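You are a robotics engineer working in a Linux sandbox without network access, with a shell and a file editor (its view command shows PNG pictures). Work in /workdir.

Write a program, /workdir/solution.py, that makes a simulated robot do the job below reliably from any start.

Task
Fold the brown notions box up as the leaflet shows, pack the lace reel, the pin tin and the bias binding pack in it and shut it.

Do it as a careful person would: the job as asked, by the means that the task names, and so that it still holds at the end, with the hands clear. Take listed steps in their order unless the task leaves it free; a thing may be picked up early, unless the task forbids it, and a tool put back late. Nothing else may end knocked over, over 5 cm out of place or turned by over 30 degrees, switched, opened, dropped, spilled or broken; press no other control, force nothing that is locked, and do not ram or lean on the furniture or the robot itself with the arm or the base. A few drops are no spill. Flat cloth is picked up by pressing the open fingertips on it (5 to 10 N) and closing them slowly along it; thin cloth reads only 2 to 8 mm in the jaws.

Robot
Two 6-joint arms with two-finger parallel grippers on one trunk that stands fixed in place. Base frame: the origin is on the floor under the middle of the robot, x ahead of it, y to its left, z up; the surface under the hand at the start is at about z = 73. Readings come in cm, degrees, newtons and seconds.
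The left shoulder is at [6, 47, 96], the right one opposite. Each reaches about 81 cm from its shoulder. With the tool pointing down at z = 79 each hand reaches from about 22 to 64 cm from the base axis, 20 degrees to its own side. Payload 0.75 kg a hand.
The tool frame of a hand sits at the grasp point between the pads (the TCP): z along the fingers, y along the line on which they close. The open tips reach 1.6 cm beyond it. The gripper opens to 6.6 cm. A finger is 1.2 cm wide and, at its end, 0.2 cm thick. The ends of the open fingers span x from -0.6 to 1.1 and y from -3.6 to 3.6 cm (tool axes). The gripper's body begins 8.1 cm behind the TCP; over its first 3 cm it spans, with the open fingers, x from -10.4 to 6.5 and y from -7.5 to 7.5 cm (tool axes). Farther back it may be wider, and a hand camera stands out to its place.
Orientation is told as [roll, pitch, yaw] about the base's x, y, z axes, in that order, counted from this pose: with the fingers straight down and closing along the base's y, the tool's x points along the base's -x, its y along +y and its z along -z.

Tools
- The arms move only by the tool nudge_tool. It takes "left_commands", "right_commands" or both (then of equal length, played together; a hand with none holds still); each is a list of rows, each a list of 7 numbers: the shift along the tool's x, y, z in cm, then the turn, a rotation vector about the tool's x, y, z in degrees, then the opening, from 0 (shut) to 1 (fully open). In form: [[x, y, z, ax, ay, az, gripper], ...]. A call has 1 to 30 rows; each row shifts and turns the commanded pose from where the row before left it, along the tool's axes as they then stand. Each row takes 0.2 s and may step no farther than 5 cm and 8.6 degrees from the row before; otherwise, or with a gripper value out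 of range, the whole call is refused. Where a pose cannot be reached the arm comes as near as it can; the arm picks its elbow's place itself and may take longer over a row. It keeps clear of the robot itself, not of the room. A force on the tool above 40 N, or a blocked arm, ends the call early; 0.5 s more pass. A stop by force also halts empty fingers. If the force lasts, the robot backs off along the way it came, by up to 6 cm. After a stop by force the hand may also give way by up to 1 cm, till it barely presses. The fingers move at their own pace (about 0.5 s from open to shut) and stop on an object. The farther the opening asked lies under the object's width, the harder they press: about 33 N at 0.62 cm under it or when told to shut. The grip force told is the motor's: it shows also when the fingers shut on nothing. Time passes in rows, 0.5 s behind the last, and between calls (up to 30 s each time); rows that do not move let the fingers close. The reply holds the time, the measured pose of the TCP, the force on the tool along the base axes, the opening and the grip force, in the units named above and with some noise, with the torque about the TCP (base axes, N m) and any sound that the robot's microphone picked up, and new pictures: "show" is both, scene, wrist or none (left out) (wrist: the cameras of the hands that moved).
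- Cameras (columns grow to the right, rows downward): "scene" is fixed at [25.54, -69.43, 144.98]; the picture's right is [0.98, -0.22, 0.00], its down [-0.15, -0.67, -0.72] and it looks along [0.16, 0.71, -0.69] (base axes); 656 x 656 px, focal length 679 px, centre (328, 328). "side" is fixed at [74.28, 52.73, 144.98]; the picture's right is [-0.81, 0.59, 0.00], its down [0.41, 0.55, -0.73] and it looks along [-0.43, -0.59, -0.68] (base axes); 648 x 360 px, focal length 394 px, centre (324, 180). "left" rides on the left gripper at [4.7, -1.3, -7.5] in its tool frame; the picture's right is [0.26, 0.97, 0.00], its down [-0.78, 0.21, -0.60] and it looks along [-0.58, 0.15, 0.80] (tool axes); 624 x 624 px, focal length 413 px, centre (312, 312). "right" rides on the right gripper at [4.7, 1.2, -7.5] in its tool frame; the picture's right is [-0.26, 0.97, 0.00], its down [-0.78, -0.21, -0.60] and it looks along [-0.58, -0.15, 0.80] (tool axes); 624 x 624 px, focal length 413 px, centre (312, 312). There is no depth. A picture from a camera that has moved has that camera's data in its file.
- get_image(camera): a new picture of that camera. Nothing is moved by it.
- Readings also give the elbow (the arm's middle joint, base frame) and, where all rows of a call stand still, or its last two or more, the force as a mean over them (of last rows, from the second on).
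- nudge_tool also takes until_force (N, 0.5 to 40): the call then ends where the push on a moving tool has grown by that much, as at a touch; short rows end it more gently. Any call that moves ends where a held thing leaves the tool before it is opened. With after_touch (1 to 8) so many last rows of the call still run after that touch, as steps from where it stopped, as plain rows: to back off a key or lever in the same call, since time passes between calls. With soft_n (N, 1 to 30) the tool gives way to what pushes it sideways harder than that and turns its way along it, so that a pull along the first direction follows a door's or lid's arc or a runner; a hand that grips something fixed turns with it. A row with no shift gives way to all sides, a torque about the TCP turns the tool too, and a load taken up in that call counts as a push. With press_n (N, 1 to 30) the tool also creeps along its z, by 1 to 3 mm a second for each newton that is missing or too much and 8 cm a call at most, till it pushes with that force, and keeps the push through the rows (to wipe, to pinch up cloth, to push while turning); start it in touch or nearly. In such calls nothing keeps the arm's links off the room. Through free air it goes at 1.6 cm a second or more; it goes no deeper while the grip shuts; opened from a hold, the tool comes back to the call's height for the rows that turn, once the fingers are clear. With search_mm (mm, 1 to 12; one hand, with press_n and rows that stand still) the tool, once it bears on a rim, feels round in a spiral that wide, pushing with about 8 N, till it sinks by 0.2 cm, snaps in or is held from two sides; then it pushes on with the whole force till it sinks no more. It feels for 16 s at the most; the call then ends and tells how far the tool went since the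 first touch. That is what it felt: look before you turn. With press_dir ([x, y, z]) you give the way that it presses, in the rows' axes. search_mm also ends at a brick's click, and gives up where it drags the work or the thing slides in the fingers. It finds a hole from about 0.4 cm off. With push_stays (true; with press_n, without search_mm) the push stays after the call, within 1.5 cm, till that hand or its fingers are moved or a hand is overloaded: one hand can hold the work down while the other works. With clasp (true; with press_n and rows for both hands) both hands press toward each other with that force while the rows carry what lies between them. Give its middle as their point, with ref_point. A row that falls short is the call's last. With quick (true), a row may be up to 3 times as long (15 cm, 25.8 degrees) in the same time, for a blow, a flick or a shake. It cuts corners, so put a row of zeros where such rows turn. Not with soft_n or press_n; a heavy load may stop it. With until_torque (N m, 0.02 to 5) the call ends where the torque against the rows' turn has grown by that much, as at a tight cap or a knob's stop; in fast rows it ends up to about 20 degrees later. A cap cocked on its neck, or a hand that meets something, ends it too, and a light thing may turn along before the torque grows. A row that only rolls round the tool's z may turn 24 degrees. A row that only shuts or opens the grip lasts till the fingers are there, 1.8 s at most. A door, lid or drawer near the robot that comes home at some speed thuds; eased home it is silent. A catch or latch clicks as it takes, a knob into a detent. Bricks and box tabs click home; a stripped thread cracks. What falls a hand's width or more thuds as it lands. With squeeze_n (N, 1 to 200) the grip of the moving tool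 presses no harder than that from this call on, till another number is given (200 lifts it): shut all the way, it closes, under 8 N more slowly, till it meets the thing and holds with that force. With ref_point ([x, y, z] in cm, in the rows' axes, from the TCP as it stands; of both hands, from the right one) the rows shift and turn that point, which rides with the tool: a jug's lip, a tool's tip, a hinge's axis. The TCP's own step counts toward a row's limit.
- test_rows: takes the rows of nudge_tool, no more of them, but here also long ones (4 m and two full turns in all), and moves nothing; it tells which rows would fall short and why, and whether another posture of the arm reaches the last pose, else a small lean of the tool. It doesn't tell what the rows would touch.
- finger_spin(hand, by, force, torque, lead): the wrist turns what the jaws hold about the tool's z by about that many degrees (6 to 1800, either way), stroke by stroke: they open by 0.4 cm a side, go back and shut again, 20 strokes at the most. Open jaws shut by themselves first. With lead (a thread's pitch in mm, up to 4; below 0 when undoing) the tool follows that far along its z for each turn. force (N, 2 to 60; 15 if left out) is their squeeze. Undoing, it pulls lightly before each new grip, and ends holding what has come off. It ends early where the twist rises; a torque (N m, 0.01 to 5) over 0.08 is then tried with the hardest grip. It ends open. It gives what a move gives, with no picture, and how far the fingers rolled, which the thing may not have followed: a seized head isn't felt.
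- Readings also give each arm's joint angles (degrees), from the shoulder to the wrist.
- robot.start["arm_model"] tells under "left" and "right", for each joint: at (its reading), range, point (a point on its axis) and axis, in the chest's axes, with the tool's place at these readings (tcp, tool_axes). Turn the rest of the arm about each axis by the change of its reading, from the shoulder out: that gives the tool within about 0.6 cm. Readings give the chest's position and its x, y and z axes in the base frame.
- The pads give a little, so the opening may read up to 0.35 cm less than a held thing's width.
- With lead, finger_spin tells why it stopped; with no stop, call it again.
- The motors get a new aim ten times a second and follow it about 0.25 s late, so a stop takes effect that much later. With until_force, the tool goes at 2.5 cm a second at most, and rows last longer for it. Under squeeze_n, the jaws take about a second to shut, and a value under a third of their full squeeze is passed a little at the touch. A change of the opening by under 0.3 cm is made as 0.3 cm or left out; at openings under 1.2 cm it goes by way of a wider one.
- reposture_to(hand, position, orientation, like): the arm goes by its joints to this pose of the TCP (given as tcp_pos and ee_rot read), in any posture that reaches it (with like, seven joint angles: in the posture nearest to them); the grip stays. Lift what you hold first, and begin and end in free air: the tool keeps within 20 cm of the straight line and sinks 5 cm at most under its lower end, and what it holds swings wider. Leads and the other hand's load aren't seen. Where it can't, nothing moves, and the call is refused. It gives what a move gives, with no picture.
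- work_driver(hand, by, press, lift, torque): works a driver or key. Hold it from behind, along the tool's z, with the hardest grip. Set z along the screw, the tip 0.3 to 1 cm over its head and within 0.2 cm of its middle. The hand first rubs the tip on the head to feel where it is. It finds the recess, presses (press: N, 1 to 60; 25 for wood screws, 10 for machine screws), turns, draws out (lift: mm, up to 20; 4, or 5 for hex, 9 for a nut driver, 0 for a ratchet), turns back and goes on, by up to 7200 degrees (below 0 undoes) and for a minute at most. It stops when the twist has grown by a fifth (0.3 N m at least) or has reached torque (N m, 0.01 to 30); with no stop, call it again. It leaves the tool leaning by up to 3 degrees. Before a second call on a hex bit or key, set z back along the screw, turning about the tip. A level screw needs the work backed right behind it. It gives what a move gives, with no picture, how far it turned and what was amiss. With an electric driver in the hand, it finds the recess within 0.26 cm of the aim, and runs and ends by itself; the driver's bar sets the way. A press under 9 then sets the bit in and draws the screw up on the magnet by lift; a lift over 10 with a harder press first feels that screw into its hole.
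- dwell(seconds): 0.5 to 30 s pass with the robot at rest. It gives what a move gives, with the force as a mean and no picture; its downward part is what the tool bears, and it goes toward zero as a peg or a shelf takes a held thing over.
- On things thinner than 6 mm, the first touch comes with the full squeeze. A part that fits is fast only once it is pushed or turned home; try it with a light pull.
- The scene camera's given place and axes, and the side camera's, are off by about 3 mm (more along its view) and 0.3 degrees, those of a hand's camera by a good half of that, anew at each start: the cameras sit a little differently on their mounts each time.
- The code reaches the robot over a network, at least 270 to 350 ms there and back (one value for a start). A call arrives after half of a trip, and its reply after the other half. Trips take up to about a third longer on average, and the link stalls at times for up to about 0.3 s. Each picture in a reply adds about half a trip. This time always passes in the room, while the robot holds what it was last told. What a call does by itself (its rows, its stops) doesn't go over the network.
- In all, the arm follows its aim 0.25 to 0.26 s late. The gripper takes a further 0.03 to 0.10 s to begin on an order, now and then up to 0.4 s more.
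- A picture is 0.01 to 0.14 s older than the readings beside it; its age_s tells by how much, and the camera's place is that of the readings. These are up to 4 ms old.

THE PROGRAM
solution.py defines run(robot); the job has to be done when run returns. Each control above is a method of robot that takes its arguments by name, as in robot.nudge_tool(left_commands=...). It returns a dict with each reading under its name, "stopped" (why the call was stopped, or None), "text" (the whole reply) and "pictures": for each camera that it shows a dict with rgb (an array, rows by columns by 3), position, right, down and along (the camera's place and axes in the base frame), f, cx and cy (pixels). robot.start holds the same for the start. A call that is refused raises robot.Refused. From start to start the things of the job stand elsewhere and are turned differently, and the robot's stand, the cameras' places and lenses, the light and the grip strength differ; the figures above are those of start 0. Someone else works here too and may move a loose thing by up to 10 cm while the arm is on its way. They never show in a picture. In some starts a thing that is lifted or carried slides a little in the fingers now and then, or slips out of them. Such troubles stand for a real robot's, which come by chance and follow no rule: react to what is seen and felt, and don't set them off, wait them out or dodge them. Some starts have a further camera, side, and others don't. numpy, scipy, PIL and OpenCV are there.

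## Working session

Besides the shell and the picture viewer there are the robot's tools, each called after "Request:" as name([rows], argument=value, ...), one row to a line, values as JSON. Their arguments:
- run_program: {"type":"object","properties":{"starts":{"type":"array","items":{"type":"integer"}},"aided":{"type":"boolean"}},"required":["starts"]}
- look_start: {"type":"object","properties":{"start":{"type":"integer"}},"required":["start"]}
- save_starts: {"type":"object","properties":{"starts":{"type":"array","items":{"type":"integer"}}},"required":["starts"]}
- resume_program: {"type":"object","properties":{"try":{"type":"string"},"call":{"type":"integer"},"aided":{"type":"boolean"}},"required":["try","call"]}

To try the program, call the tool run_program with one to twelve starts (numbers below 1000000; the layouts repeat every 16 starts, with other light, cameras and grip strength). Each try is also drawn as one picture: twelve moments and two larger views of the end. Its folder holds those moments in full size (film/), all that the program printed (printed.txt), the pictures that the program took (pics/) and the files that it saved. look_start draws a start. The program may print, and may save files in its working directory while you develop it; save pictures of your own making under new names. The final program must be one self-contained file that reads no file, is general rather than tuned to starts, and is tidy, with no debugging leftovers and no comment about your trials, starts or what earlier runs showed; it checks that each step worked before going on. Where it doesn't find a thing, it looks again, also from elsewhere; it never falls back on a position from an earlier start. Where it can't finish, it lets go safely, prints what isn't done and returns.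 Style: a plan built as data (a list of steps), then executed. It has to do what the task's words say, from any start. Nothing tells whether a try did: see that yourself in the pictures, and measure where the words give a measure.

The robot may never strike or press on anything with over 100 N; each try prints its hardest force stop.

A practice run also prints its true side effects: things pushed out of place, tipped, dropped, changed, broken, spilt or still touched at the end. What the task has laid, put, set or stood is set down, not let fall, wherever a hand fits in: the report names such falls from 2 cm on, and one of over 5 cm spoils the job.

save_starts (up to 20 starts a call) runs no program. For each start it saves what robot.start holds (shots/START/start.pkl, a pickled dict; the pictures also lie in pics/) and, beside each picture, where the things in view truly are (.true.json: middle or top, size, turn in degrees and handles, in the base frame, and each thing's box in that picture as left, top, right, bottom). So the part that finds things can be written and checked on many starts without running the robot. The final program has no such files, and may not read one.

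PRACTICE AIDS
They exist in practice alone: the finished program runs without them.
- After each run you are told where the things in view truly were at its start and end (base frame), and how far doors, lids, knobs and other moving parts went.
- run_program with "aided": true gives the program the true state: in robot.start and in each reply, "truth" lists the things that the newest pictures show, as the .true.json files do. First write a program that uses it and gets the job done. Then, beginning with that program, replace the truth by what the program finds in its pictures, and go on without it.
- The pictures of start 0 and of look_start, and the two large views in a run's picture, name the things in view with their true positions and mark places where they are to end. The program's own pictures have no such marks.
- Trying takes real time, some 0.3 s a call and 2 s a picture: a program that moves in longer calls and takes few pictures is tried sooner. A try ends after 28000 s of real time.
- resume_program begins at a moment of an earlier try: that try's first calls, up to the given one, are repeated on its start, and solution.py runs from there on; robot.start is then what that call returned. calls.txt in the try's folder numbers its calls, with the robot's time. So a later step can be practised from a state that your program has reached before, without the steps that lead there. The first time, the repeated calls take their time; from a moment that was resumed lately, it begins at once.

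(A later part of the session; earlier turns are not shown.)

```bash
cd /workdir; cat src/70_front.py src/72_wall.py src/90_plan.py src/dev_log.py; cat dev.sh build.sh
```

```text
# ---------------------------------------------------------------------------------- holding the blank

HOLD = 16.0


def pressing(arm, point, force=(0, 0, 0), direction=None):
    """Both open fingertips on a point of the card, with the hand leaning away from the other one."""
    def plan(lean):
        axes = leaning(bearing(arm, point) if direction is None else direction, lean)
        return [fingertip(point, axes, corner=low_corner(axes), force=force).opened(OPEN)]

    return plan(least_lean(arm, plan, sorted(range(0, 50, 3), key=lambda lean: abs(lean - 25))))[0]


def hold_lid(job):
    """Press the far end of the flat lid on the table, so that the blank stays where it is."""
    arm, point = job.back, job.box.point("flap", 0, 26.5, SKIN)
    if job.holding.get(arm) != "flap" or arm.reading("ft_force")[2] < HOLD - 4:
        arm.drifted |= job.holding.get(arm) == "flap"
        arm.travel(pressing(arm, point).raised(1), 78)
        arm.go(pressing(arm, point), pressing(arm, point, HOLD * UP), step=1)
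        job.holding[arm] = "flap"


def slide_blank(job):
    """Slide the flat blank to its station under the fingertips of both hands."""
    if job.back not in job.holding:
        look(job, job.back, job.box.point("lid", 0, 20), distance=24)
    start, goal = job.box, job.box.moved(job.front_station)
    change = goal.place - start.place
    change[2] = wrap(change[2])
    ways, shares = {}, np.linspace(0, 1, 5)
    for arm, v in ((job.back, 20), (job.front, -5)):
        points = [start.moved(start.place + share * change).point("floor", 0, v, SKIN) for share in shares]
        directions = bearing(arm, points[2]) + (shares - 0.5) * change[2]
        shift = points[-1] - points[0]
        sliding = 13 * (UP - 0.55 * shift / max(0.5, np.linalg.norm(shift)))
        first, last = (partial(pressing, arm, points[end], direction=directions[end]) for end in (0, -1))
        ways[arm] = [first(), first(13 * UP), *(pressing(arm, point, sliding, way) for point, way in zip(points, directions)),
                     *[last(sliding)] * 3, last(HOLD * UP)]
        job.holding.pop(arm, None)
        arm.travel(first().raised(1.0), 76)
    job.link.move(ways, step=1.2)
    job.holding[job.back] = "lid"
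    job.box = goal
    look(job, job.front, goal.point("floor", 0, -5), distance=25)


def stands_at(job, place, slack=1.0):
    error = job.box.place - place
    return abs(error[0]) < slack and abs(error[1]) < 1.5 * slack and abs(wrap(error[2])) < 5 * slack


# ---------------------------------------------------------------------------------- creases on the table

INNER, OUTER = -1, 1


class Crease:
    """A hand at work on a crease that lies level. The jaws close across the crease, the tool rolls
    about it, inward, and it leans along it as far as the reach asks for."""

    def __init__(self, box, arm, name, shift=np.zeros(3)):
        origin, outward = box.hinge(name)
        self.origin, self.outward = origin + shift, unit(outward * [1, 1, 0])
        self.sense = 1 if tool_axes(-UP, self.outward)[:, 0] @ (arm.shoulder - origin) > 0 else -1
        self.length = PANELS[name].length

        def plan(lean):
            self.lean = lean
            return [self.aim(self.point(3, 0), -4)] + [self.aim(self.polar(90 + roll, 3), roll) for roll in (0, 25, 52)]

        self.lean = least_lean(arm, plan)

    def axes(self, roll):
        return (turn(np.cross(self.outward, UP) * roll) @ tool_axes(-UP, self.sense * self.outward)
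                @ turn(-Y * self.lean))

    def point(self, out, up):
        return self.origin + out * self.outward + up * UP

    def polar(self, angle, radius, gap=0.0):
        """The point of a panel at this angle, a gap off its middle plane on the outer side."""
        return self.point(radius * cos(angle) + gap * sin(angle), radius * sin(angle) - gap * cos(angle))

    def aim(self, point, roll, width=0.0, finger=0, force=(0, 0, 0)):
        return fingertip(point, self.axes(roll), width, finger * self.sense, 0.6 * (self.lean > 0), force)

    def planted(self, roll, width, out, up, opening=None, inward=0.0):
        """The inner fingertip over the card's face, with the arm pushing inward."""
        aim = self.aim(self.point(out, SKIN + up), roll, width, INNER, inward * self.outward)
        return aim if opening is None else aim.opened(opening)

    def tip_heights(self, arm):
        """How high the inner and the outer fingertip truly are."""
        position, axes, width, _ = arm.pose()
        return [(position + axes @ [0.6 * (self.lean > 0), finger * self.sense * width / 2, TIP])[2]
                for finger in (INNER, OUTER)]


def catch_flat_edge(arm, crease):
    """Set one fingertip on the card and the other on the table against the panel's edge, and squeeze."""
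    def outer(roll, width, beyond):
        return crease.aim(crease.point(crease.length + beyond, SKIN + 0.1), roll, width, OUTER)

    touching = crease.planted(1, OPEN, crease.length + 0.45 - OPEN, 0.3)
    arm.travel(touching.raised(1.2), 76)
    arm.go(touching, step=0.6)
    arm.steady = True
    arm.press(5, *[touching] * 5)
    card, roll = crease.tip_heights(arm)[0], -4.5
    arm.press(3, *[outer(roll, OPEN, 0.45)] * 6)
    table = crease.tip_heights(arm)[1]
    arm.press(3, *[outer(roll, OPEN - 0.4, -0.2)] * 4)
    for attempt in range(5):
        inner_gap, outer_gap = np.subtract(crease.tip_heights(arm), (card, table))
        if attempt and inner_gap < 0.01 and outer_gap < 0.07:
            break
        roll += np.degrees((inner_gap - max(0, outer_gap - 0.04)) / OPEN) + 0.15 * (inner_gap > 0)
        arm.press(16, *[outer(roll, OPEN - 0.4, -0.1)] * 5)
    width = OPEN - 0.6
    out, up = crease.length - 0.4 - width, 0.1 - width * sin(roll)
    arm.press(20, *[crease.planted(roll, width, out, up, width - 0.5, 6)] * 4, squeeze_n=12)
    return roll, out, up


def catch_raised_edge(arm, crease, angle):
    """Set one fingertip on the card and the other finger against the panel's raised edge, and squeeze."""
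    roll = max(-1, np.degrees((crease.length * sin(angle) - 1.1) / OPEN))
    out, up = crease.length * cos(angle) + 0.45 - OPEN, 0.3
    touching = crease.planted(roll, OPEN, out, up)
    arm.travel(touching.raised(2.2), 77)
    arm.go(touching, step=0.6)
    arm.steady = True
    arm.press(15, *[touching] * 6)
    arm.press(15, *[crease.planted(roll, OPEN - 0.6, out, up, OPEN - 1.2, 6)] * 4, squeeze_n=12)
    return roll, out, up


def pinch_up(job, arm, name, crease, angle):
    """Lift a panel's edge by rolling the hand about a fingertip that holds the card down behind the crease."""
    flat = angle < 3
    roll, out, up = catch_flat_edge(arm, crease) if flat else catch_raised_edge(arm, crease, angle)
    goal, width = min(max(44, angle + 48), 70), arm.width + 0.1
    behind = width - crease.length * cos(angle)

    def chord(angle):
        along, across = behind + crease.length * cos(angle), crease.length * sin(angle)
        return np.hypot(along, across) - 0.1, atan(across, along)

    offset = roll - chord(angle)[1]
    for half in np.split(np.linspace(angle, goal, 17)[1:], 2):
        arm.press(20, *(crease.planted(offset + slope, width, out, up + 0.2 * sin(offset + slope),
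                                       chord(half[-1])[0] - 0.6, 6) for width, slope in map(chord, half)))
    roll, width, arm.steady = offset + chord(goal)[1], arm.width, False
    arm.go(crease.planted(roll, width, out, up + 0.2, width - 0.5), *[crease.planted(roll, width + 0.5, out, up + 0.2)] * 2,
           crease.planted(roll, width + 0.5, out, up + 1.5), crease.planted(roll, OPEN, -1, up + 2.5),
           crease.planted(0, OPEN, -1, 5.5))
    job.box = job.box.bent({name: sprung_back(goal - 4)})


def sprung_back(angle):
    """Roughly where a crease comes to rest that has been bent this far."""
    return 0.585 * (angle - 13)


def let_go(arm, lift=4.0):
    """Open slowly, so that the card springs back without a jerk, and lift."""
    aim = arm.aim().free()
    arm.go(*(aim.opened(width) for width in (2, 3, 4.5, 6, OPEN)), aim.opened(OPEN).raised(lift))


def take_by_faces(arm, crease, angle, roll):
    """Shut the jaws on a half raised panel, which stands it up along the fingers. Gives the grip's depth."""
    depth = min(2.4, (crease.length * sin(angle) - 0.45) / cos(roll))

    def closing(angle, play=0.0):
        edge, slope = crease.polar(angle, crease.length, SKIN), angle - roll
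        width = min(depth * cos(slope) + 0.3, (crease.length * cos(slope) + 0.35) * sin(slope)) / sin(slope)
        tip = edge + crease.origin - crease.polar(90 + roll, depth)
        aim = crease.aim(tip + play * crease.outward, roll, width + 2 * play, OUTER)
        return aim if play else aim.opened(width - 0.3 if width > 1.6 else 0)

    arm.travel(closing(angle, 1.1), 80)
    arm.go(*map(closing, np.linspace(angle, 90 + roll, 9)), *[closing(90 + roll)] * 2, squeeze_n=30)
    return depth


def bend_over(job, arm, name, crease, angle):
    """Take a half raised panel by its faces and bend it well past upright."""
    depth = take_by_faces(arm, crease, angle, 0)
    rolls = [*range(0, 51, 10), *range(40, -1, -10)]
    arm.go(*(crease.aim(crease.polar(90 + roll, crease.length - depth), roll) for roll in rolls), squeeze_n=200)
    let_go(arm)
    job.box = job.box.bent({name: sprung_back(138)})


def crush(job, arm, name, crease, angle):
    """Push a raised side down inward with the shut fingertips, as far as its ears allow."""
    def pushing(angle, gap, force=0.0):
        return crease.aim(crease.polar(angle, 4.2, SKIN + gap), 0, force=force * (crease.polar(angle, 0, 1) - crease.origin))

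    arm.travel(pushing(angle, 1.3), 81)
    arm.go(*(pushing(angle, 0.3, 3) for angle in (90, 105, 120, 135)), step=1)
    arm.press(18, *[pushing(142, 0.1, 4)] * 8, way=-0.8 * UP - 0.6 * crease.outward, push_stays=False)
    arm.go(*(pushing(angle, 1) for angle in (135, 120, 105, 90, 80)), pushing(75, 2), pushing(75, 2).raised(3), step=1)
    job.box = job.box.bent({name: sprung_back(150)})


def raise_side(job, name):
    """Take a side one stage further toward upright."""
    hold_lid(job)
    arm = job.front

    def crease():
        return Crease(job.box, arm, name, -2 * job.box.backward)

    def inspect():
        ears = [ear for ear in PANELS if PANELS[ear].parent == name and job.box[name] > 70]
        look(job, arm, crease().point(1, 1), name, *ears, axes=crease().axes(22 * (job.box[name] > 50)), distance=24)

    if job.box[name] < 3:
        inspect()
    angle = job.box[name]
    (pinch_up if angle < 24 else bend_over if angle < 55 else crush)(job, arm, name, crease(), angle)
    inspect()


def finger_reach(axes, way, depth):
    """How far the shut fingers stand out from their tip in a direction, down to a depth from the tip."""
    x, y, z = way @ axes
    return max(abs(x) * (0.6 + 0.33 * d) + abs(y) * (0.2 + 0.43 * d) - z * d for d in (0, depth))


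def ear_point(box, name, distance, height, gap):
    """A point by an ear, at a distance from its hinge and a height above the floor."""
    return box.outside(name, distance, gap, height * np.sign(PANELS[name].hinge[0] * PANELS[name].outward[1]))


def turn_ear(job, arm, name):
    """Take an ear by its faces and turn it in, far enough for it to spring back to about square."""
    box = job.box.bent({PANELS[name].parent: 87})
    angles = np.linspace(box[name], 152 if "front" in name else 160, 21)

    def holding(lean, sense, angle, width=0.0):
        bent = box.bent({name: angle})
        ahead, point = bent.frame(name)[0] @ PANELS[name].outward, ear_point(bent, name, 4.1, 2.8, -SKIN)
        axes = leaning(atan(ahead[1], ahead[0]), min(lean, 12)) @ turn(UP * sense)
        return fingertip(point, turn(heading(bearing(arm, point) - 90) * max(0, lean - 12)) @ axes).opened(width)

    holding = partial(holding, *least_lean(
        arm, lambda choice: [holding(*choice, angle) for angle in angles],
        itertools.product((0, 6, 12, 15, 18, 21), (180, 0)), 58.3))
    arm.travel(holding(angles[0], 4.5), 81)
    arm.go(*[holding(angles[0])] * 4, *map(holding, angles), holding(angles[-1]), spin=8.2, squeeze_n=200)
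    arm.go(*map(holding, np.linspace(angles[-1], 90, 10)), *[holding(90, 2.5)] * 3, holding(90, 2.5).raised(4), spin=8.2)
    job.box = job.box.bent({name: sprung_back(angles[-1])})


def sweep_ear(job, arm, name):
    """Push a half folded ear right back against its side with the shut fingertips."""
    box = job.box

    def pushing(lean, angle, gap=0.0, force=0.0):
        bent = box.bent({name: angle})
        axes = arm_axes(arm, box.outside(name, 0), lean)
        reach = finger_reach(axes, bent.normal(name), 1.4)
        return fingertip(ear_point(bent, name, 3.6, 3.1, reach + gap), axes, force=-force * bent.normal(name))

    lean = least_lean(arm, lambda lean: [pushing(lean, angle) for angle in (box[name], 90, 170)], stretch=57.5)
    arm.travel(pushing(lean, box[name], 1.0))
    arm.go(*(pushing(lean, angle, 0, 1.5) for angle in np.linspace(box[name], 176, 10)), pushing(lean, 176, 0, 3),
           *(pushing(lean, angle, 0.3) for angle in np.linspace(176, 90, 6)), pushing(lean, 80, 1.0), step=1.5)
    job.box = box.bent({name: sprung_back(172)})


def fold_ear(job, name):
    hold_lid(job)
    arm = job.front
    turn_ear(job, arm, name)
    look(job, arm, job.box.outside(name, 4), PANELS[name].parent, name, distance=26, swing=100)


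# ---------------------------------------------------------------------------------- the front wall

WALL = "front wall", "wall top", "inner wall"


def inspect_front(job, *names, swing=35):
    crease = Crease(job.box, job.front, "front wall")
    look(job, job.front, crease.point(4, 1), *names, axes=crease.axes(0), distance=25, height=85, swing=swing)


def wall_bent(box, *angles):
    return box.bent(dict(zip(WALL, angles)))


def lift_inner_wall(job):
    """Lift the edge of the inner wall off the table, so that it can be taken by its faces."""
    hold_lid(job)
    if job.box["inner wall"] < 3:
        inspect_front(job, "inner wall")
    pinch_up(job, job.front, "inner wall", Crease(job.box, job.front, "inner wall"), job.box["inner wall"])
    inspect_front(job, "inner wall")


def raise_front_wall(job):
    """Take the inner wall by its faces and draw the front wall upright with it."""
    hold_lid(job)
    arm, box = job.front, job.box
    crease, first = Crease(box, arm, "front wall"), box["front wall"]
    depth = take_by_faces(arm, Crease(box, arm, "inner wall"), sum(box[name] for name in WALL), first - 25)

    def carrying(wall, inner):
        point = wall_bent(box, wall, 5, inner - 5).outside("inner wall", PANELS["inner wall"].length - depth, -SKIN)
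        return crease.aim(point, wall + inner - 90)

    arm.go(*(carrying(wall, 65 - wall / 5) for wall in np.linspace(first, 88, 9)[1:]), carrying(88, 47),
           step=1, squeeze_n=200)
    arm.go(carrying(72, 42), carrying(56, 37), carrying(44, 33), step=1)
    let_go(arm)
    job.box = wall_bent(box, sprung_back(84), 0, sprung_back(65))
    inspect_front(job, "front wall", "inner wall", swing=42)


def crease_wall_top(job):
    """Take the inner wall so deep that the jaws hold the wall top too, and bend that against the front wall."""
    hold_lid(job)
    arm, box = job.front, job.box
    crease = Crease(box, arm, "front wall")
    first, inner = np.array([box[name] for name in WALL]), box["inner wall"]

    def holding(angles, depth, width=0.0):
        return crease.aim(wall_bent(box, *angles).outside("inner wall", -depth, -0.3), sum(angles) - 90).opened(width)

    arm.travel(holding(first, -5.5, 3), 84)
    arm.go(holding(first, 0.9, 3), *[holding(first, 0.9)] * 5, step=1.2, squeeze_n=200)
    arm.go(holding((34, 40, 20), 0.75), *[holding((30, 82, 20), 0.6)] * 3, step=0.6)
    last = (36, sprung_back(82), inner - 6)
    arm.go(holding(last, 0.5), *[holding(last, 0.5, 3)] * 4, holding(last, -5.5, 3), step=1.2)
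    job.box = wall_bent(box, *last)
    inspect_front(job, *WALL, swing=20)


def roll_inner_wall(job):
    """Push the wall upright by the inner wall, and squeeze that in over the ears until its tabs catch."""
    hold_lid(job)
    arm, box = job.front, job.box
    crease = Crease(box, arm, "front wall")
    wall, bent = box["front wall"], partial(wall_bent, box)

    def pushing(wall, gap=0.0, force=0.0):
        point = crease.polar(wall, 4.8, SKIN + gap) + crease.origin - crease.polar(max(wall, 56), 1.2)
        return fingertip(point, crease.axes(-34), 6.4, OUTER * crease.sense, 0, force * crease.outward)

    def clamping(top, inner, distance, inward, down, squeeze):
        ahead = bent(88, top, inner).outside("inner wall", distance)
        behind = bent(88, top, inner).outside("front wall", min(3.3, (ahead - crease.origin)[2]))
        chord = ahead - behind
        axes, width = crease.axes(-atan(chord[2], -chord @ crease.outward)), np.linalg.norm(chord)
        aim = fingertip(behind, axes, width, OUTER * crease.sense, 0, inward * crease.outward + down * UP)
        return aim.opened(max(0, width - 0.12 - squeeze / 53))

    arm.travel(pushing(wall, 0.7).shifted(-5 * crease.axes(-34)[:, 2]), 84)
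    arm.go(pushing(wall, 0.7), pushing(55, 0, 2), pushing(72, 0, 4.5), *[pushing(89, 0, 7)] * 2, step=1)
    arm.go(*(clamping(*stage) for stage in ((48, 34, 3.7, 7, 0, 0), (60, 54, 3.7, 3.5, 3, 2), (68, 63, 3.7, 3, 4, 3),
                                            (76, 72, 3.7, 3, 5, 5), (78, 82, 3.7, 4, 7, 6))), step=0.4, spin=3)
    arm.go(*(clamping(80, 90 + 2 * row, 3.8 + 0.04 * row, 4, 10, 60) for row in range(6)), squeeze_n=25)
    arm.go(*[clamping(90, 90, 4, 3, 16, 60)] * 4, squeeze_n=200)
    aim = arm.aim().free()
    arm.go(*[aim.opened(2.5)] * 3, *[aim.opened(6)] * 3, aim.opened(OPEN).raised(6))
    outcomes = [bent(90, 76, 103), bent(*map(sprung_back, (88, 80, 95)))]
    arm.travel(looking_at(arm, crease.point(0, 3), crease.axes(0), 23), 85)
    views = [arm.picture()]
    job.box = max(outcomes, key=lambda box: np.array([1, -0.4]) @ box_agreement(fit_box(box, views, bend=5), views))
    if not see(job, views, *WALL, swing=12):
        raise Trouble("the front wall is not seen as expected")


def press_wall_top(job):
    """Press the wall top down, so that the tabs click into their slots."""
    hold_lid(job)
    arm = job.front
    point = job.box.outside("wall top", 0.55)
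    axes = tool_axes(-UP, job.box.across * job.way)
    axes = max((axes, axes @ turn(180 * UP)), key=lambda axes: axes[:, 0] @ (arm.shoulder - point))
    aim = fingertip(point + 0.3 * UP, axes).opened(1.5)
    arm.travel(aim)
    arm.steady, job.link.sounds = True, ""
    for force in (8, 16, 25):
        arm.press(force, *[aim] * 6)
    arm.rise(83)
    job.clicks += job.link.sounds.count("click")
    job.box = job.box.bent({"wall top": 90, "inner wall": 90})
    inspect_front(job, *WALL, swing=15)


# ---------------------------------------------------------------------------------- the plan

Step = namedtuple("Step", "title action done tries")


def for_each(names, title, action, done, tries):
    return [Step(title.format(name), partial(action, name=name), partial(done, name=name), tries) for name in names]


def stands(least):
    return lambda job, name: job.box[name] >= least


PLAN = [
    Step("find the blank", calibrate, lambda job: job.calibrated, 3),
    Step("find the goods", survey, lambda job: len(job.goods) == len(GOODS), 2),
    *for_each(GOODS, "get the {} out of the way", move_aside, lambda job, name: not in_the_way(job, name), 4),
    Step("lay the blank ready", slide_blank, lambda job: stands_at(job, job.front_station), 5),
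    *for_each(("right side", "left side"), "fold the {} up", raise_side, stands(78), 9),
    *for_each(("right front ear", "left front ear", "right back ear", "left back ear"),
              "fold the {} in", fold_ear, stands(72), 3),
    Step("lift the inner wall", lift_inner_wall, lambda job: job.box["inner wall"] >= 22, 7),
    Step("fold the front wall up", raise_front_wall, lambda job: job.box["front wall"] > 30, 3),
    Step("crease the wall top", crease_wall_top, lambda job: job.box["wall top"] + job.box["inner wall"] > 55, 3),
    Step("roll the inner wall over", roll_inner_wall, lambda job: job.box["front wall"] > 78, 4),
    Step("lock the tabs", press_wall_top, lambda job: job.clicks >= 2, 3),
]


def back_off(job):
    """Free every hand that does not hold the box, and lift it clear."""
    for arm in job.arms:
        if arm not in job.holding:
            with suppress(Trouble):
                aim, arm.steady = arm.aim().free(), False
                aim = aim.opened(min(OPEN, arm.width + 1.5))
                arm.go(aim, aim, aim, aim.shifted(-3 * aim.axes[:, 2]), squeeze_n=200)
            with suppress(Trouble):
                arm.rise(88)


def carry_out(job, step):
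    for _ in range(step.tries):
        if step.done(job):
            return True
        try:
            step.action(job)
        except Trouble as trouble:
            print(f"{step.title}: {trouble}")
            back_off(job)
    return step.done(job)


def execute(job, plan):
    for number, step in enumerate(plan):
        if not carry_out(job, step):
            print("Not done: " + "; ".join(step.title for step in plan[number:]))
            break
    else:
        print("The box is folded, packed and shut.")
    job.holding.clear()
    back_off(job)
    with suppress(Trouble):
        rest(job)


def run(robot):
    execute(Job(robot), PLAN)


# ---- development only
import pickle, time, sys, base64, zlib, traceback
np.set_printoptions(precision=2, suppress=True, linewidth=220)
SHORT={'left side':'LS','right side':'RS','left front ear':'LF','right front ear':'RF','left back ear':'LB','right back ear':'RB','front wall':'FW','wall top':'WT','inner wall':'IW','back wall':'BW','lid':'LID','left wing':'LW','right wing':'RW','flap':'FL'}
class Dev: n=0; truth={}; log=None; tag=''; now={}; job=None; states={}; last={}; gauge=None; step=0; start=None; stop=None; seen={}
_call=Link.call
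def call(self,control,**kw):
    Dev.n+=1
    try: r=_call(self,control,**kw)
    except Trouble: Dev.n-=1; raise
    if control!='get_image' and Dev.job:
        with open('trace.txt','a') as f:
            for a in self.arms:
                if f'{a.name}_commands' in kw or kw.get('hand')==a.name:
                    P,A=a.pose(),a.aim(); f.write(f"{Dev.n} {Dev.tag[:14]} {a.name[0]} rows={len(kw.get(a.name+'_commands',[]))} pn={kw.get('press_n','')} tip={(P.position+TIP*P.axes[:,2]).round(2)} off={(P.position-A.position).round(2)} rot={turn_of(P.axes@A.axes.T).round(1)} F={np.array(a.reading('ft_force')).round(0)} w={a.width} g={a.reading('gripper_force')} {(r['stopped'] or '')[:40]} {r.get('heard') or ''}\n")
    ex=[l for l in r['text'].split('\n') if l.startswith(('stopped','heard')) or 'out of reach' in l] if control!='test_rows' else []
    ex=[e[:110] for e in ex if 'left the tool' not in e or Dev.tag.startswith(('get','pack'))]
    if ex: print(f'   #{Dev.n}',*ex)
    if r.get('pictures'):
        t=r.get('truth') or []
        t=t.get('things',t) if isinstance(t,dict) else t
        Dev.now={x['name'].replace('brown notions box','').strip().replace('lid flap','flap').replace('lid wing','wing') or 'box':x for x in t}; Dev.truth.update(Dev.now); Dev.seen.update(Dev.now)
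        if Dev.log is None: Dev.log=open('log.pkl','wb')
        j=Dev.job
        pickle.dump(dict(n=Dev.n,tag=Dev.tag,rd={k:v for k,v in self.readings.items() if k not in('pictures','truth','text')},pics={k:{a:b for a,b in p.items() if a!='rgb'} for k,p in r['pictures'].items()},truth=Dev.now,errors=[a.errors for a in self.arms],shift=[a.camera_shift for a in self.arms],box=(j.box.place,j.box.angles) if j and j.box else None),Dev.log); Dev.log.flush()
    return r
Link.call=call
def compare(job,tag=''):
    b=job.box; T=Dev.seen; Dev.seen={}; d=''
    if b is None: return
    if 'box' in T:
        d=b.place-[*T['box']['centre'][:2],T['box']['yaw']]; d[2]=(d[2]+90)%180-90; d=d.round(1)
    o=[]
    for k,s in SHORT.items():
        t=T[k]['now'] if k in T else None; bad=t is not None and abs(t-b[k])>3.5
        if bad or abs(b[k]-Dev.last.get(k,0))>3: o.append(f'{s}={b[k]:.0f}'+(f'/{t:.0f}' if t is not None else '')+'!'*int(bad)); Dev.last[k]=b[k]
    print(f"{tag} #{Dev.n} t={job.link.readings['time_s']:.0f}",b.place.round(1),d,*o)
def peek(job,cam,tag=''):
    job.link.call('get_image',camera=cam); print('   peek',tag,Dev.n,*(f"{s}={Dev.now[k]['now']:.0f}" for k,s in SHORT.items() if k in Dev.now and abs(Dev.now[k]['now']-job.box[k])>2.5),Dev.now.get('box',{}).get('centre'),Dev.now.get('box',{}).get('yaw'))
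def snapshot(job):
    A=[{k:v for k,v in a.__dict__.items() if k!='link'} for a in job.arms]
    J={k:v for k,v in job.__dict__.items() if k not in('link','arms','holding','box')}
    return dict(n=Dev.n,step=Dev.tag,arms=A,job=J,box=job.box and (job.box.place,job.box.angles),holding={a.name:v for a,v in job.holding.items()},model={k:job.link.readings[k] for k in('arm_model','chest position')},cams=list(job.link.robot.start['pictures']))
class Stop(Exception): pass
_carry=carry_out
def carry_out(job,step):
    if Dev.stop and step.title.startswith(Dev.stop): raise Stop
    def act(job):
        Dev.tag=step.title; Dev.states[Dev.n]=pickle.dumps(snapshot(job)); pickle.dump(Dev.states,open('states.pkl','wb')); n=Dev.n
        try: step.action(job)
        finally: compare(job,f'{n}:{step.title[:26]}')
    return _carry(job,step._replace(action=act))
class Resumed:
    def __init__(s,r,S): s._r=r; s.start={**r.start,**S['model'],'pictures':dict.fromkeys(S['cams'])}
    def __getattr__(s,k): return getattr(s._r,k)
def make_job(robot):
    if not Dev.start: job=Dev.job=Job(robot); return job,0
    S=pickle.loads(zlib.decompress(base64.b64decode(Dev.start))); job=Dev.job=Job(Resumed(robot,S)); Dev.n=S['n']
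    for a,d in zip(job.arms,S['arms']): a.__dict__.update(d)
    job.__dict__.update(S['job']); job.box=S['box'] and Box(*S['box']); job.holding={a:S['holding'][a.name] for a in job.arms if a.name in S['holding']}
    if job.box: Dev.last=dict(job.box.angles)
    S['step']=Dev.step or S['step']
    return job,[s.title.startswith(S['step']) for s in PLAN].index(True)
def run(robot):
    job,first=make_job(robot)
    try: execute(job,PLAN[first:])
    except Stop: Dev.states[Dev.n]=pickle.dumps(dict(snapshot(job),step=[s.title for s in PLAN if s.title.startswith(Dev.stop)][0])); pickle.dump(Dev.states,open('states.pkl','wb')); print('stop at',Dev.n)
#!/bin/bash
# dev.sh [run call] [stop title] [extra file]: build a development solution.py
cd /workdir; python3 - "$@" <<'P'
import sys,glob,pickle,zlib,base64
a=sys.argv[1:]+['']*4; s=''
if a[0] and a[0]!='-':
    r=a[0].split('_'); d=glob.glob(f'runs/{int(r[0]):03d}_start'+(r[1] if len(r)>1 else '*'))[0]; S=pickle.load(open(d+'/states.pkl','rb'))
    s+=f"Dev.start={base64.b64encode(zlib.compress(S[int(a[1])]))!r}\n"; print(d,pickle.loads(S[int(a[1])])['step'])
if a[2] and a[2]!='-': s+=f"Dev.stop={a[2]!r}\n"
if a[3]: s+=open(a[3]).read()
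open('tmp/extra.py','w').write(s)
P
./build.sh src/dev_log.py tmp/extra.py
#!/bin/bash
# build.sh [extra dev files] -> solution.py ; lib.py is the same without extras
cd /workdir; cat src/[0-9]*.py > lib.py; cat lib.py "$@" > solution.py; python3 -c "import ast;ast.parse(open('solution.py').read())"
```

```bash
cd /workdir; cat src/30_vision.py src/37_goods.py src/60_goods.py
```

```text
# ---------------------------------------------------------------------------------- pictures

Camera = namedtuple("Camera", "position axes")
Edges = namedtuple("Edges", "index side pixel normal weight")
DIRECTIONS = 16
FINGER_HULL = [(x, y, TIP - depth) for depth, low, high, back in ((0, -0.5, 0.85, 0.3), (6.7, -2.9, 2.9, 3.0))
               for x in (low, high) for y in (-0.1, back)]


class View:
    """A picture with its camera. For a hand camera the pose follows the arm's calibration."""

    def __init__(self, picture, arm=None):
        self.rgb = np.asarray(picture["rgb"])
        self.focal = picture["f"]
        self.centre = np.array([picture["cx"], picture["cy"]]) - 0.5
        axes = np.column_stack([picture["right"], picture["down"], picture["along"]])
        self.given = Camera(np.array(picture["position"], float), Rotation.from_matrix(axes).as_matrix())
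        self.arm = arm
        if arm:
            self.joints, self.width = arm.joints(), arm.width
            self.tool = arm.forward(self.joints)

    def mount(self, shift):
        """A hand camera in the tool's frame."""
        position, axes = self.tool
        return Camera(axes.T @ (self.given.position - position) + shift, axes.T @ self.given.axes)

    def camera(self, errors=None):
        if not self.arm:
            return self.given
        errors = self.arm.errors if errors is None else errors
        position, axes = self.arm.forward(self.joints + errors[:6])
        mount, turned = self.mount(self.arm.camera_shift), axes @ turn(errors[6:])
        return Camera(position + TIP * axes[:, 2] + turned @ (mount.position - TIP * UP), turned @ mount.axes)

    @cached_property
    def fingers(self):
        """The part of the picture that the hand's own fingers cover."""
        mask = np.zeros(self.rgb.shape[:2], np.uint8)
        for side in (-1, 1) if self.arm else ():
            corners = (np.array(FINGER_HULL) + [0, self.width / 2, 0]) * [1, side, 1]
            pixels = self.project(corners, self.mount(self.arm.camera_shift))
            cv2.fillConvexPoly(mask, cv2.convexHull(np.int32(pixels)), 1)
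        return cv2.dilate(mask, np.ones((9, 9), np.uint8))

    def project(self, points, camera):
        local = (points - camera.position) @ camera.axes
        return local[..., :2] / np.maximum(local[..., 2:], 0.3) * self.focal + self.centre

    def cells(self, pixels):
        """The rows and columns of pixels."""
        height, width = self.rgb.shape[:2]
        column = np.clip(np.rint(pixels[..., 0]), 0, width - 1).astype(int)
        row = np.clip(np.rint(pixels[..., 1]), 0, height - 1).astype(int)
        return row, column

    def shows(self, cells):
        """Which cells lie in the picture and clear of the fingers."""
        (row, column), (height, width) = cells, self.rgb.shape[:2]
        return (column > 3) & (row > 3) & (column < width - 4) & (row < height - 4) & (self.fingers[cells] == 0)

    @cached_property
    def colours(self):
        """Masks for the colours of the table, the card and the three goods."""
        r, g, b = np.moveaxis(cv2.GaussianBlur(self.rgb.astype(np.float32), (0, 0), 1.0), 2, 0)
        table = (g - r > 0.06 * (g + r) + 1) & (g > 0.72 * b)
        glare = np.minimum(np.minimum(r, g), b) > 215
        return {"table": table,
                "card": ((r - b > 0.05 * (r + b) + 2) & (g > 0.62 * r) & (g > b)) | (glare & ~table),
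                "red": (r > 1.35 * g + 8) & (r > 1.2 * b) & (b > 0.75 * g),
                "purple": (b > 1.2 * g + 6) & (r > 1.03 * g),
                "pale": ~table & (np.minimum(np.minimum(r, g), b) > 0.7 * np.maximum(r, b)) & (r > 85)}

    @cached_property
    def contours(self):
        """Edge pixels with their normals, each once for either sense."""
        image = cv2.GaussianBlur(np.sqrt(self.rgb.astype(np.float32)) * 16, (0, 0), 1.1)
        dx, dy = cv2.Sobel(image, cv2.CV_32F, 1, 0), cv2.Sobel(image, cv2.CV_32F, 0, 1)
        strongest = np.argmax(dx * dx + dy * dy, 2)[..., None]
        dx, dy = (np.take_along_axis(d, strongest, 2)[..., 0] for d in (dx, dy))
        found = cv2.Canny(dx.astype(np.int16), dy.astype(np.int16), 18, 36, L2gradient=True)
        row, column = np.nonzero(found)
        normal = np.c_[dx[row, column], dy[row, column]]
        normal /= np.linalg.norm(normal, axis=1)[:, None]
        return np.tile(np.c_[column, row], (2, 1)).astype(float), np.vstack([normal, -normal])

    def outlines(self, mask):
        """The edges that have the given mask on their inner side."""
        pixel, normal = self.contours
        keep = mask[self.cells(pixel - 3 * normal)] & self.shows(self.cells(pixel))
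        return Outlines(pixel[keep], normal[keep], mask.shape)

    @cached_property
    def card(self):
        return self.outlines(self.colours["card"])

    @cached_property
    def things(self):
        return self.outlines(~self.colours["table"])

    @cached_property
    def dark(self):
        """The edges that are darker on their inner side."""
        (pixel, normal), light = self.contours, cv2.GaussianBlur(self.rgb, (0, 0), 1.0).max(2).astype(int)
        keep = light[self.cells(pixel - 3 * normal)] + 8 < light[self.cells(pixel + 3 * normal)]
        return Outlines(pixel[keep], normal[keep], light.shape)

    def sample(self, colour, points):
        """Which points in the room show this colour, and which of them are in view at all."""
        cells = self.cells(self.project(points, self.camera()))
        shown = self.shows(cells)
        return self.colours[colour][cells] & shown, shown


class Outlines:
    """Directed edges of a picture, ready to be searched."""

    def __init__(self, pixel, normal, shape):
        self.pixel, self.normal, self.shape = pixel, normal, shape

    @staticmethod
    def direction(normal):
        return atan(normal[..., 1], normal[..., 0]) * DIRECTIONS / 360

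    @cached_property
    def distances(self):
        """For each direction, how far every pixel is from an edge that faces this way."""
        maps = []
        for number in range(DIRECTIONS):
            near = np.abs(wrap((self.direction(self.normal) - number) * 360 / DIRECTIONS)) < 22
            blank = np.ones(self.shape, np.uint8)
            blank[tuple(self.pixel[near].astype(int).T[::-1])] = 0
            maps.append(cv2.distanceTransform(blank, cv2.DIST_L2, 3).clip(0, 250).astype(np.uint8))
        return np.array(maps)

    def distance(self, cells, normal):
        return self.distances[(np.rint(self.direction(normal)).astype(int) % DIRECTIONS, *cells)].astype(np.float32)

    def nearest(self, pixel, normal, gate):
        """The edge pixels that match the given ones, and which of those have a match."""
        if not len(self.pixel) or not len(pixel):
            return pixel, np.zeros(len(pixel), bool)
        scale = 2 * gate
        tree = cKDTree(np.c_[self.pixel, scale * self.normal])
        distance, index = tree.query(np.c_[pixel, scale * normal], distance_upper_bound=1.2 * gate)
        return self.pixel[np.minimum(index, len(self.pixel) - 1)], np.isfinite(distance)


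# ---------------------------------------------------------------------------------- seeing the box

def panel_frames(box):
    frames = [box.frame(name) for name in PANELS]
    return np.array([axes for axes, _ in frames]), np.array([origin for _, origin in frames])


def edge_points(box, index, side):
    """Where edge samples are in the room, on the panel's inner (side 1) or outer (side -1) face."""
    axes, origin = (part[EDGE_PANEL[index]] for part in panel_frames(box))
    return origin + np.einsum("nij,nj->ni", axes, EDGE_POINT[index] + SKIN * side[:, None] * UP)


def hidden(box, points, owner, eye):
    """Which points lie behind another panel, seen from the eye."""
    covered = np.zeros(len(points), bool)
    for number, (name, panel) in enumerate(PANELS.items()):
        axes, origin = box.frame(name)
        start, ends = (eye - origin) @ axes, (points - origin) @ axes
        through = np.nonzero((ends[:, 2] * np.sign(start[2]) < -0.05) & (owner != number) & ~covered)[0]
        hit = start[:2] + (ends[through, :2] - start[:2]) * (start[2] / (start[2] - ends[through, 2:]))
        sides = np.roll(panel.outline, -1, 0) - panel.outline
        offset = hit[:, None] - panel.outline
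        covered[through] = (sides[:, 0] * offset[..., 1] - sides[:, 1] * offset[..., 0] > 0).all(1)
    return covered


def box_edges(box, view, camera, crop=True):
    """The edges of the box that a view should show."""
    folded = np.array([abs(angle) > 40 for angle in box.angles.values()])
    index = np.nonzero((EDGE_CREASE == 0) | folded[EDGE_CREASE])[0]
    axes = panel_frames(box)[0][EDGE_PANEL[index]]
    face, outward = axes[:, :, 2], np.einsum("nij,nj->ni", axes, EDGE_NORMAL[index])
    sight = camera.position - edge_points(box, index, np.zeros(len(index)))
    sight /= np.linalg.norm(sight, axis=1)[:, None]
    facing, free = (sight * face).sum(1), EDGE_CREASE[index] == 0
    side = np.where(facing > 0, 1.0, -1.0)
    rim = free & ((sight * outward).sum(1) > 0.45)
    index, side, face, outward = (np.concatenate([a, b[rim]]) for a, b in (
        (index, index), (side, -side), (face, face), (outward, outward)))
    weight = np.r_[np.where(free & ~rim, 1.0, 0.4), np.ones(rim.sum())]
    points = edge_points(box, index, side)
    pixel = view.project(points, camera)
    tangent = view.project(points + 0.05 * np.cross(face, outward), camera) - pixel
    length = np.linalg.norm(tangent, axis=1) + 1e-9
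    away = view.project(points + 0.05 * (outward + 0.3 * side[:, None] * face), camera) - pixel
    away[:len(rim)] = (view.project(points + 0.05 * outward, camera) - pixel)[:len(rim)]
    normal = tangent[:, ::-1] * [1, -1] / length[:, None]
    normal *= np.where((normal * away).sum(1) < 0, -1, 1)[:, None]
    keep = ~hidden(box, points, EDGE_PANEL[index], camera.position)
    if crop:
        keep &= view.shows(view.cells(pixel)) & (length > 0.06)
    return Edges(index[keep], side[keep], pixel[keep], normal[keep], weight[keep])


def agreement(view, pixel, normal, weight, blur):
    """How well model edges lie on the card's edges in a view: the gain and the weight that counted."""
    cells, inner = view.cells(pixel), view.cells(pixel - 4 * normal)
    counted = weight * view.shows(cells) * (view.colours["card"][inner] | view.colours["table"][inner])
    return (counted * np.exp(-0.5 * (view.card.distance(cells, normal) / blur) ** 2)).sum(-1), counted.sum(-1)


def box_agreement(box, views, names=NAMES, blur=2.5):
    total = np.zeros(2)
    for view in views:
        edges = box_edges(box, view, view.camera())
        chosen = np.isin(EDGE_PANEL[edges.index], [NAMES.index(name) for name in names])
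        total += agreement(view, edges.pixel[chosen], edges.normal[chosen], edges.weight[chosen], blur)
    return total


def search_place(box, views, places, blur):
    """The best of many places for the box as it is folded. The blur is in cm."""
    score = np.zeros(len(places))
    for view in views:
        camera = view.camera()
        edges = box_edges(box, view, camera, crop=False)
        chosen = np.nonzero(edges.weight == 1)[0]
        chosen = chosen[::len(chosen) // 110 + 1]
        index, side = edges.index[chosen], edges.side[chosen]
        home = box.moved((0, 0, 0))
        points = edge_points(home, index, side)
        outward = np.einsum("nij,nj->ni", panel_frames(home)[0][EDGE_PANEL[index]], EDGE_NORMAL[index])
        tangent = np.cross(panel_frames(home)[0][EDGE_PANEL[index], :, 2] * side[:, None], outward)
        scale = view.focal / np.linalg.norm(box.point("floor", 0, 0) - camera.position)
        for yaw in np.unique(places[:, 2]):
            rows = np.nonzero(places[:, 2] == yaw)[0]
            spot = points @ turn(UP * yaw).T + (places[rows] * [1, 1, 0])[:, None]
            pixel = view.project(spot, camera)
            step = view.project(spot + 0.05 * tangent @ turn(UP * yaw).T, camera) - pixel
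            normal = step[..., ::-1] * [-1, 1] / (np.linalg.norm(step, axis=-1, keepdims=True) + 1e-9)
            gain, counted = agreement(view, pixel, normal, 1.0, blur * scale)
            score[rows] += gain - 0.4 * counted
    return box.moved(places[np.argmax(score)])


def register(views, state, spread, gates, first=0.0):
    """Fit parameters so that the box's edges meet those of the views.

    state maps the parameters to the box and the views' cameras; spread says how far from zero each
    is expected to be. The gates are the pixel distances within which edges are paired, round by round.
    """
    values = np.zeros(len(spread)) + first
    for gate in gates:
        box, cameras = state(values)
        pairs = []
        for view, camera in zip(views, cameras):
            edges = box_edges(box, view, camera)
            target, paired = view.card.nearest(edges.pixel, edges.normal, gate)
            pairs.append(Edges(*(part[paired] for part in edges._replace(pixel=target))))

        def misfit(trial):
            box, cameras = state(trial)
            return np.concatenate([
                ((view.project(edge_points(box, pair.index, pair.side), camera) - pair.pixel) * pair.normal).sum(1)
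                for view, camera, pair in zip(views, cameras, pairs)])

        error = misfit(values)
        slope = np.array([misfit(values + 0.01 * step) - error for step in np.diag(spread)]).T / 0.01
        weight = np.concatenate([pair.weight for pair in pairs]) / (1 + (3 * error / gate) ** 2) / (1 + gate)
        curvature = slope.T @ (weight[:, None] * slope) + np.eye(len(spread))
        values -= spread * np.linalg.solve(curvature, slope.T @ (weight * error) + values / spread)
    return values


def search_angle(box, views, name, low, high):
    """The box with the angle of one crease that suits the views best."""
    def score(angle):
        gain, counted = box_agreement(box.bent({name: angle}), views, blur=4.0)
        return gain - 0.4 * counted - 0.02 * abs(angle - box[name])

    return box.bent({name: max(np.arange(low, high + 1, 3.0), key=score)})


def fit_box(box, views, shift=0.5, bend=1.5, loose=(), gates=(14, 10, 7, 5, 4, 3, 3)):
    """Refine the place of the box and its angles; the loose creases may change more than the rest."""
    cameras = [view.camera() for view in views]
    names = [name for name in NAMES[1:] if name in loose or box[name]] if bend else []

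    def state(values):
        return Box(box.place + values[:3], box.angles | {
            name: box[name] + value for name, value in zip(names, values[3:])}), cameras

    spread = np.r_[shift, shift, 3 * shift, [8.0 if name in loose else bend for name in names]]
    return state(register(views, state, spread, gates))[0]


def find_blank(views):
    """Search the whole table for the flat blank."""
    places = grid(np.arange(28, 60, 1.5), np.arange(-30, 30, 1.5), np.arange(-90, 270, 6.0))
    box = search_place(Box((42, 0, 0)), views, places, 1.3)
    return fit_box(box, views, shift=2.0)


# ---------------------------------------------------------------------------------- seeing the goods

Good = namedtuple("Good", "colour length width height slot")
GOODS = {"lace reel": Good("pale", 5.2, 5.2, 1.8, (-4.6, -1.0)),
         "pin tin": Good("red", 5.0, 5.0, 1.8, (4.6, -1.0)),
         "bias binding pack": Good("purple", 6.8, 4.0, 1.7, (0.0, 3.95))}


def is_round(good):
    return good.length == good.width


def radius(good):
    return good.width / 2 if is_round(good) else np.hypot(good.length, good.width) / 2


def rims(good, places):
    """Points round the foot of a thing for each of many places (x, y, yaw), and their outward normals."""
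    if is_round(good):
        normals = np.array([heading(angle) for angle in range(0, 360, 18)])
        points = normals * good.width / 2
    else:
        normals = np.repeat([X, Y, -X, -Y], 5, 0)
        along = np.tile(np.linspace(-0.8, 0.8, 5), 4)[:, None]
        points = (normals + along * np.cross(UP, normals)) * [good.length / 2, good.width / 2, 0]
    turns = Rotation.from_euler("z", places[:, 2:], degrees=True).as_matrix()
    return (np.einsum("pij,nj->pni", turns, points) + (places * [1, 1, 0] + TABLE * UP)[:, None],
            np.einsum("pij,nj->pni", turns, normals))


def colour_scores(good, view, places):
    """How much each place looks like the thing: its size, its colour, and bare table round it."""
    points, normals = rims(good, places)
    far = ((view.camera().position - points) * normals).sum(-1, keepdims=True) < 0
    outline = points + far * good.height * UP
    middle = outline.mean(1, keepdims=True)
    body = np.concatenate([outline - 0.5 * normals, (outline[:, ::2] + middle) / 2], 1)
    ring, shown = view.sample("table", outline + 0.8 * normals)
    share = {colour: view.sample(colour, body)[0].mean(1) for colour in ("table", "red", "purple", "pale")}
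    foreign = sum(share[colour] for colour in ("red", "purple") if colour != good.colour)
    own = np.minimum(share[good.colour] / (0.7 if good.colour == "pale" else 0.25), 1)
    return (ring.sum(1) / np.maximum(shown.sum(1), 15) - share["table"]) * own - 3 * foreign


def edge_scores(good, view, places, blur):
    """How well the rim of the thing's top lies on edges of the view, for each place."""
    points, normals = rims(good, places)
    points, camera = points + good.height * UP, view.camera()
    pixel = view.project(points, camera)
    step = view.project(points + 0.05 * np.cross(UP, normals), camera) - pixel
    cells = view.cells(pixel)
    distance, shown = view.things.distance(cells, step[..., ::-1] * [-1, 1]), view.shows(cells)
    blur = blur * view.focal / np.linalg.norm(points.mean((0, 1)) - camera.position) + 0.7
    return (np.exp(-0.5 * (distance / blur) ** 2) * shown).sum(1) / np.maximum(shown.sum(1), 14)


def fit_good(good, view, place, reach=1.2):
    """Refine the place of a thing by its edges. Gives the place and how well it fits."""
    for share in (1, 0.3, 0.1):
        shifts = span(reach * share, reach * share / 5.01)
        places = place + grid(shifts, shifts, [0] if is_round(good) else span(24 * share, 5.99 * share))
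        scores = edge_scores(good, view, places, max(0.05, 0.15 * reach * share))
        place = places[np.argmax(scores)]
    return place, scores.max()


def spot_good(good, view):
    """Search a view for a thing that lies on the table. Gives its place, or None."""
    spots = grid(np.arange(22, 80, 0.8), np.arange(-62, 62, 0.8), [0])
    seen = view.sample(good.colour, spots + (TABLE + good.height) * UP)[0]
    seen = cv2.dilate(np.uint8(seen).reshape(len(np.unique(spots[:, 0])), -1), np.ones((7, 7), np.uint8))
    spots = spots[seen.ravel() > 0]
    if not len(spots):
        return None
    disc = good._replace(length=good.length * 0.8, width=good.length * 0.8) if not is_round(good) else good
    spots = spots[np.argsort(-colour_scores(disc, view, spots))[:40]]
    places = (spots[:, None] + grid([0], [0], [0] if is_round(good) else np.arange(0, 180, 12))).reshape(-1, 3)
    scores = colour_scores(good, view, places)
    place, fit = fit_good(good, view, places[np.argmax(scores)])
    return place if scores.max() > 0.65 and fit > 0.45 else None


def bare_table(views, points):
    """Which points of the table top most views show to be bare."""
    bare, shown = np.sum([view.sample("table", points) for view in views], 0)
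    return (bare > 0) & (bare >= 0.4 * shown)


# ---------------------------------------------------------------------------------- handling the goods

WING_STATION, LAST_STATION = (38.0, -7.0), (38.0, 0.0)
PACKING_LEAN = 15
GRIP_DEPTH = 1.2

Grasp = namedtuple("Grasp", "arm direction lean")


def gripping(good, foot, direction, lean, width=0.0):
    """The aim that has the jaws across a thing that stands on this point; the tool leans in a direction."""
    point = foot + (good.height - GRIP_DEPTH + 0.6 * sin(lean)) * UP + 0.5 * sin(lean) * heading(direction)
    return fingertip(point, leaning(direction, lean)).opened(width)


def foot_of(place):
    return np.array([*place[:2], TABLE])


def choose_grasp(job, name, leans):
    """The most upright grasp within reach whose fingers stay clear of the other goods, or None."""
    good, place = GOODS[name], job.goods[name]
    foot, options = foot_of(place), []
    for arm in job.arms:
        radial = bearing(arm, foot)
        if is_round(good):
            directions = [(radial + skew, abs(skew) / 30) for skew in range(-90, 91, 15)]
        else:
            directions = [(place[2] + half + skew, abs(skew) * 3 + abs(wrap(place[2] + half - radial)) / 30)
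                          for half in (0, 180) for skew in (0, -10, 10, -20, 20)]
        for (direction, cost), lean in itertools.product(directions, leans):
            aim = gripping(good, foot, direction, lean)
            if arm.reaches([aim, aim.raised(6)], 58):
                fingers = foot[:2] + np.outer((-4, 4), aim.axes[:2, 1])
                room = min([np.linalg.norm(fingers - other[:2], axis=1).min() - radius(GOODS[key])
                            for key, other in job.goods.items() if key != name], default=9)
                options.append((cost + lean + 20 * max(0, 1.5 - room) + arm.stretch(aim) / 10,
                                Grasp(arm, direction, lean)))
    return min(options, key=lambda option: option[0])[1] if options else None


def pick_up(job, name, leans, height):
    """Look at a thing from close by, take it and lift it. Gives the grasp."""
    good = GOODS[name]
    for _ in range(4):
        if name not in job.goods:
            survey(job)
        grasp = choose_grasp(job, name, leans) if name in job.goods else None
        if grasp is None:
            raise Trouble(f"the {name} is not found within reach")
        arm, expected = grasp.arm, job.goods.pop(name)
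        aim = gripping(good, foot_of(expected), *grasp[1:], OPEN)
        arm.travel(looking_at(arm, foot_of(expected) + good.height * UP, aim.axes, 18), height)
        place = spot_good(good, arm.picture())
        if place is not None:
            job.goods[name] = place
            if np.linalg.norm((place - expected)[:2]) < 2 and (is_round(good) or abs(sin(place[2] - expected[2])) < 0.3):
                break
    else:
        raise Trouble(f"the {name} does not stay where it was seen")
    grasp = grasp._replace(direction=grasp.direction + (0 if is_round(good) else wrap(2 * (place[2] - expected[2])) / 2))
    aim = gripping(good, foot_of(job.goods.pop(name)), *grasp[1:], OPEN)
    arm.go(aim.raised(3), aim, step=2)
    arm.go(*[aim.opened(0)] * 7, squeeze_n=10)
    arm.go(aim.opened(0).raised(2))
    if not has(arm, good):
        if arm.width > 1:
            arm.go(aim.opened(0), *[aim] * 3)
        arm.go(aim.raised(6))
        raise Trouble(f"the {name} is not in the hand")
    return grasp


def has(arm, good):
    return abs(arm.width - good.width) < 0.6


def set_down(name, grasp, foot, height):
    """Carry the thing over, lower it on to this point and let go."""
    good, arm = GOODS[name], grasp.arm
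    aim = gripping(good, foot - 0.05 * UP, *grasp[1:])
    arm.travel(aim.raised(min(6.5, height - foot[2])), height)
    if has(arm, good):
        arm.go(aim.raised(1.5), step=2)
    if not has(arm, good):
        raise Trouble(f"the {name} has slipped from the hand")
    arm.go(aim.raised(0.5), aim)
    free = aim.opened(good.width + 0.7)
    arm.go(*[free] * 3, free.raised(1.5), free.raised(6.5), step=2)


def clearance(job, points):
    """How far points of the table are from all ground that the box will cover."""
    first, last = job.box.moved(job.front_station), job.box.moved(job.station(LAST_STATION))
    sliding = [*job.box.footprint(), *first.footprint(), first.point("floor", 0, -19)[:2]]
    packing = [last.point("floor", u, v) for u in (-12.5, 12.5) for v in (-12, 28)]
    return np.minimum(outside(sliding, points), outside(packing, points))


def in_the_way(job, name):
    """Whether a thing lies where the box has to go, or too far off to be packed from there."""
    return (name not in job.goods or clearance(job, [job.goods[name][:2]])[0] < radius(GOODS[name]) + 1.5
            or choose_grasp(job, name, [PACKING_LEAN]) is None)


def parking_spot(job, name, arm, origin):
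    """The bare spot clear of the box's way, and easy to reach, that lies nearest to where the thing was."""
    size, table = radius(GOODS[name]), job.table
    reach = np.linalg.norm(table - arm.shoulder[:2], axis=1)
    disc = (np.linalg.norm(grid(span(9, 1), span(9, 1)), axis=1) <= size + 1.5).sum()
    bare = cKDTree(table).query_ball_point(table, size + 1.5, return_length=True) / disc
    room = np.min([np.linalg.norm(table - other[:2], axis=1) - radius(GOODS[key]) - size
                   for key, other in job.goods.items()] + [np.full(len(table), 9.0)], 0)
    cost = (np.linalg.norm(table - origin[:2], axis=1) + 300 * (1 - bare) + 20 * np.maximum(0, 3 - room)
            + 20 * np.maximum(0, size + 2.5 - clearance(job, table)) + 20 * np.maximum(0, reach - 57))
    return foot_of(table[np.argmin(cost)])


def move_aside(job, name):
    if name not in job.goods:
        return survey(job)
    origin = job.goods[name]
    grasp = pick_up(job, name, range(PACKING_LEAN, 50, 5), 82)
    spot = parking_spot(job, name, grasp.arm, origin)
    grasp = grasp._replace(direction=bearing(grasp.arm, spot))
    set_down(name, grasp, spot, 79)
    grasp.arm.travel(looking_at(grasp.arm, spot, grasp.arm.aim().axes, 20))
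    place = spot_good(GOODS[name], grasp.arm.picture())
    if place is not None:
        job.goods[name] = place
```

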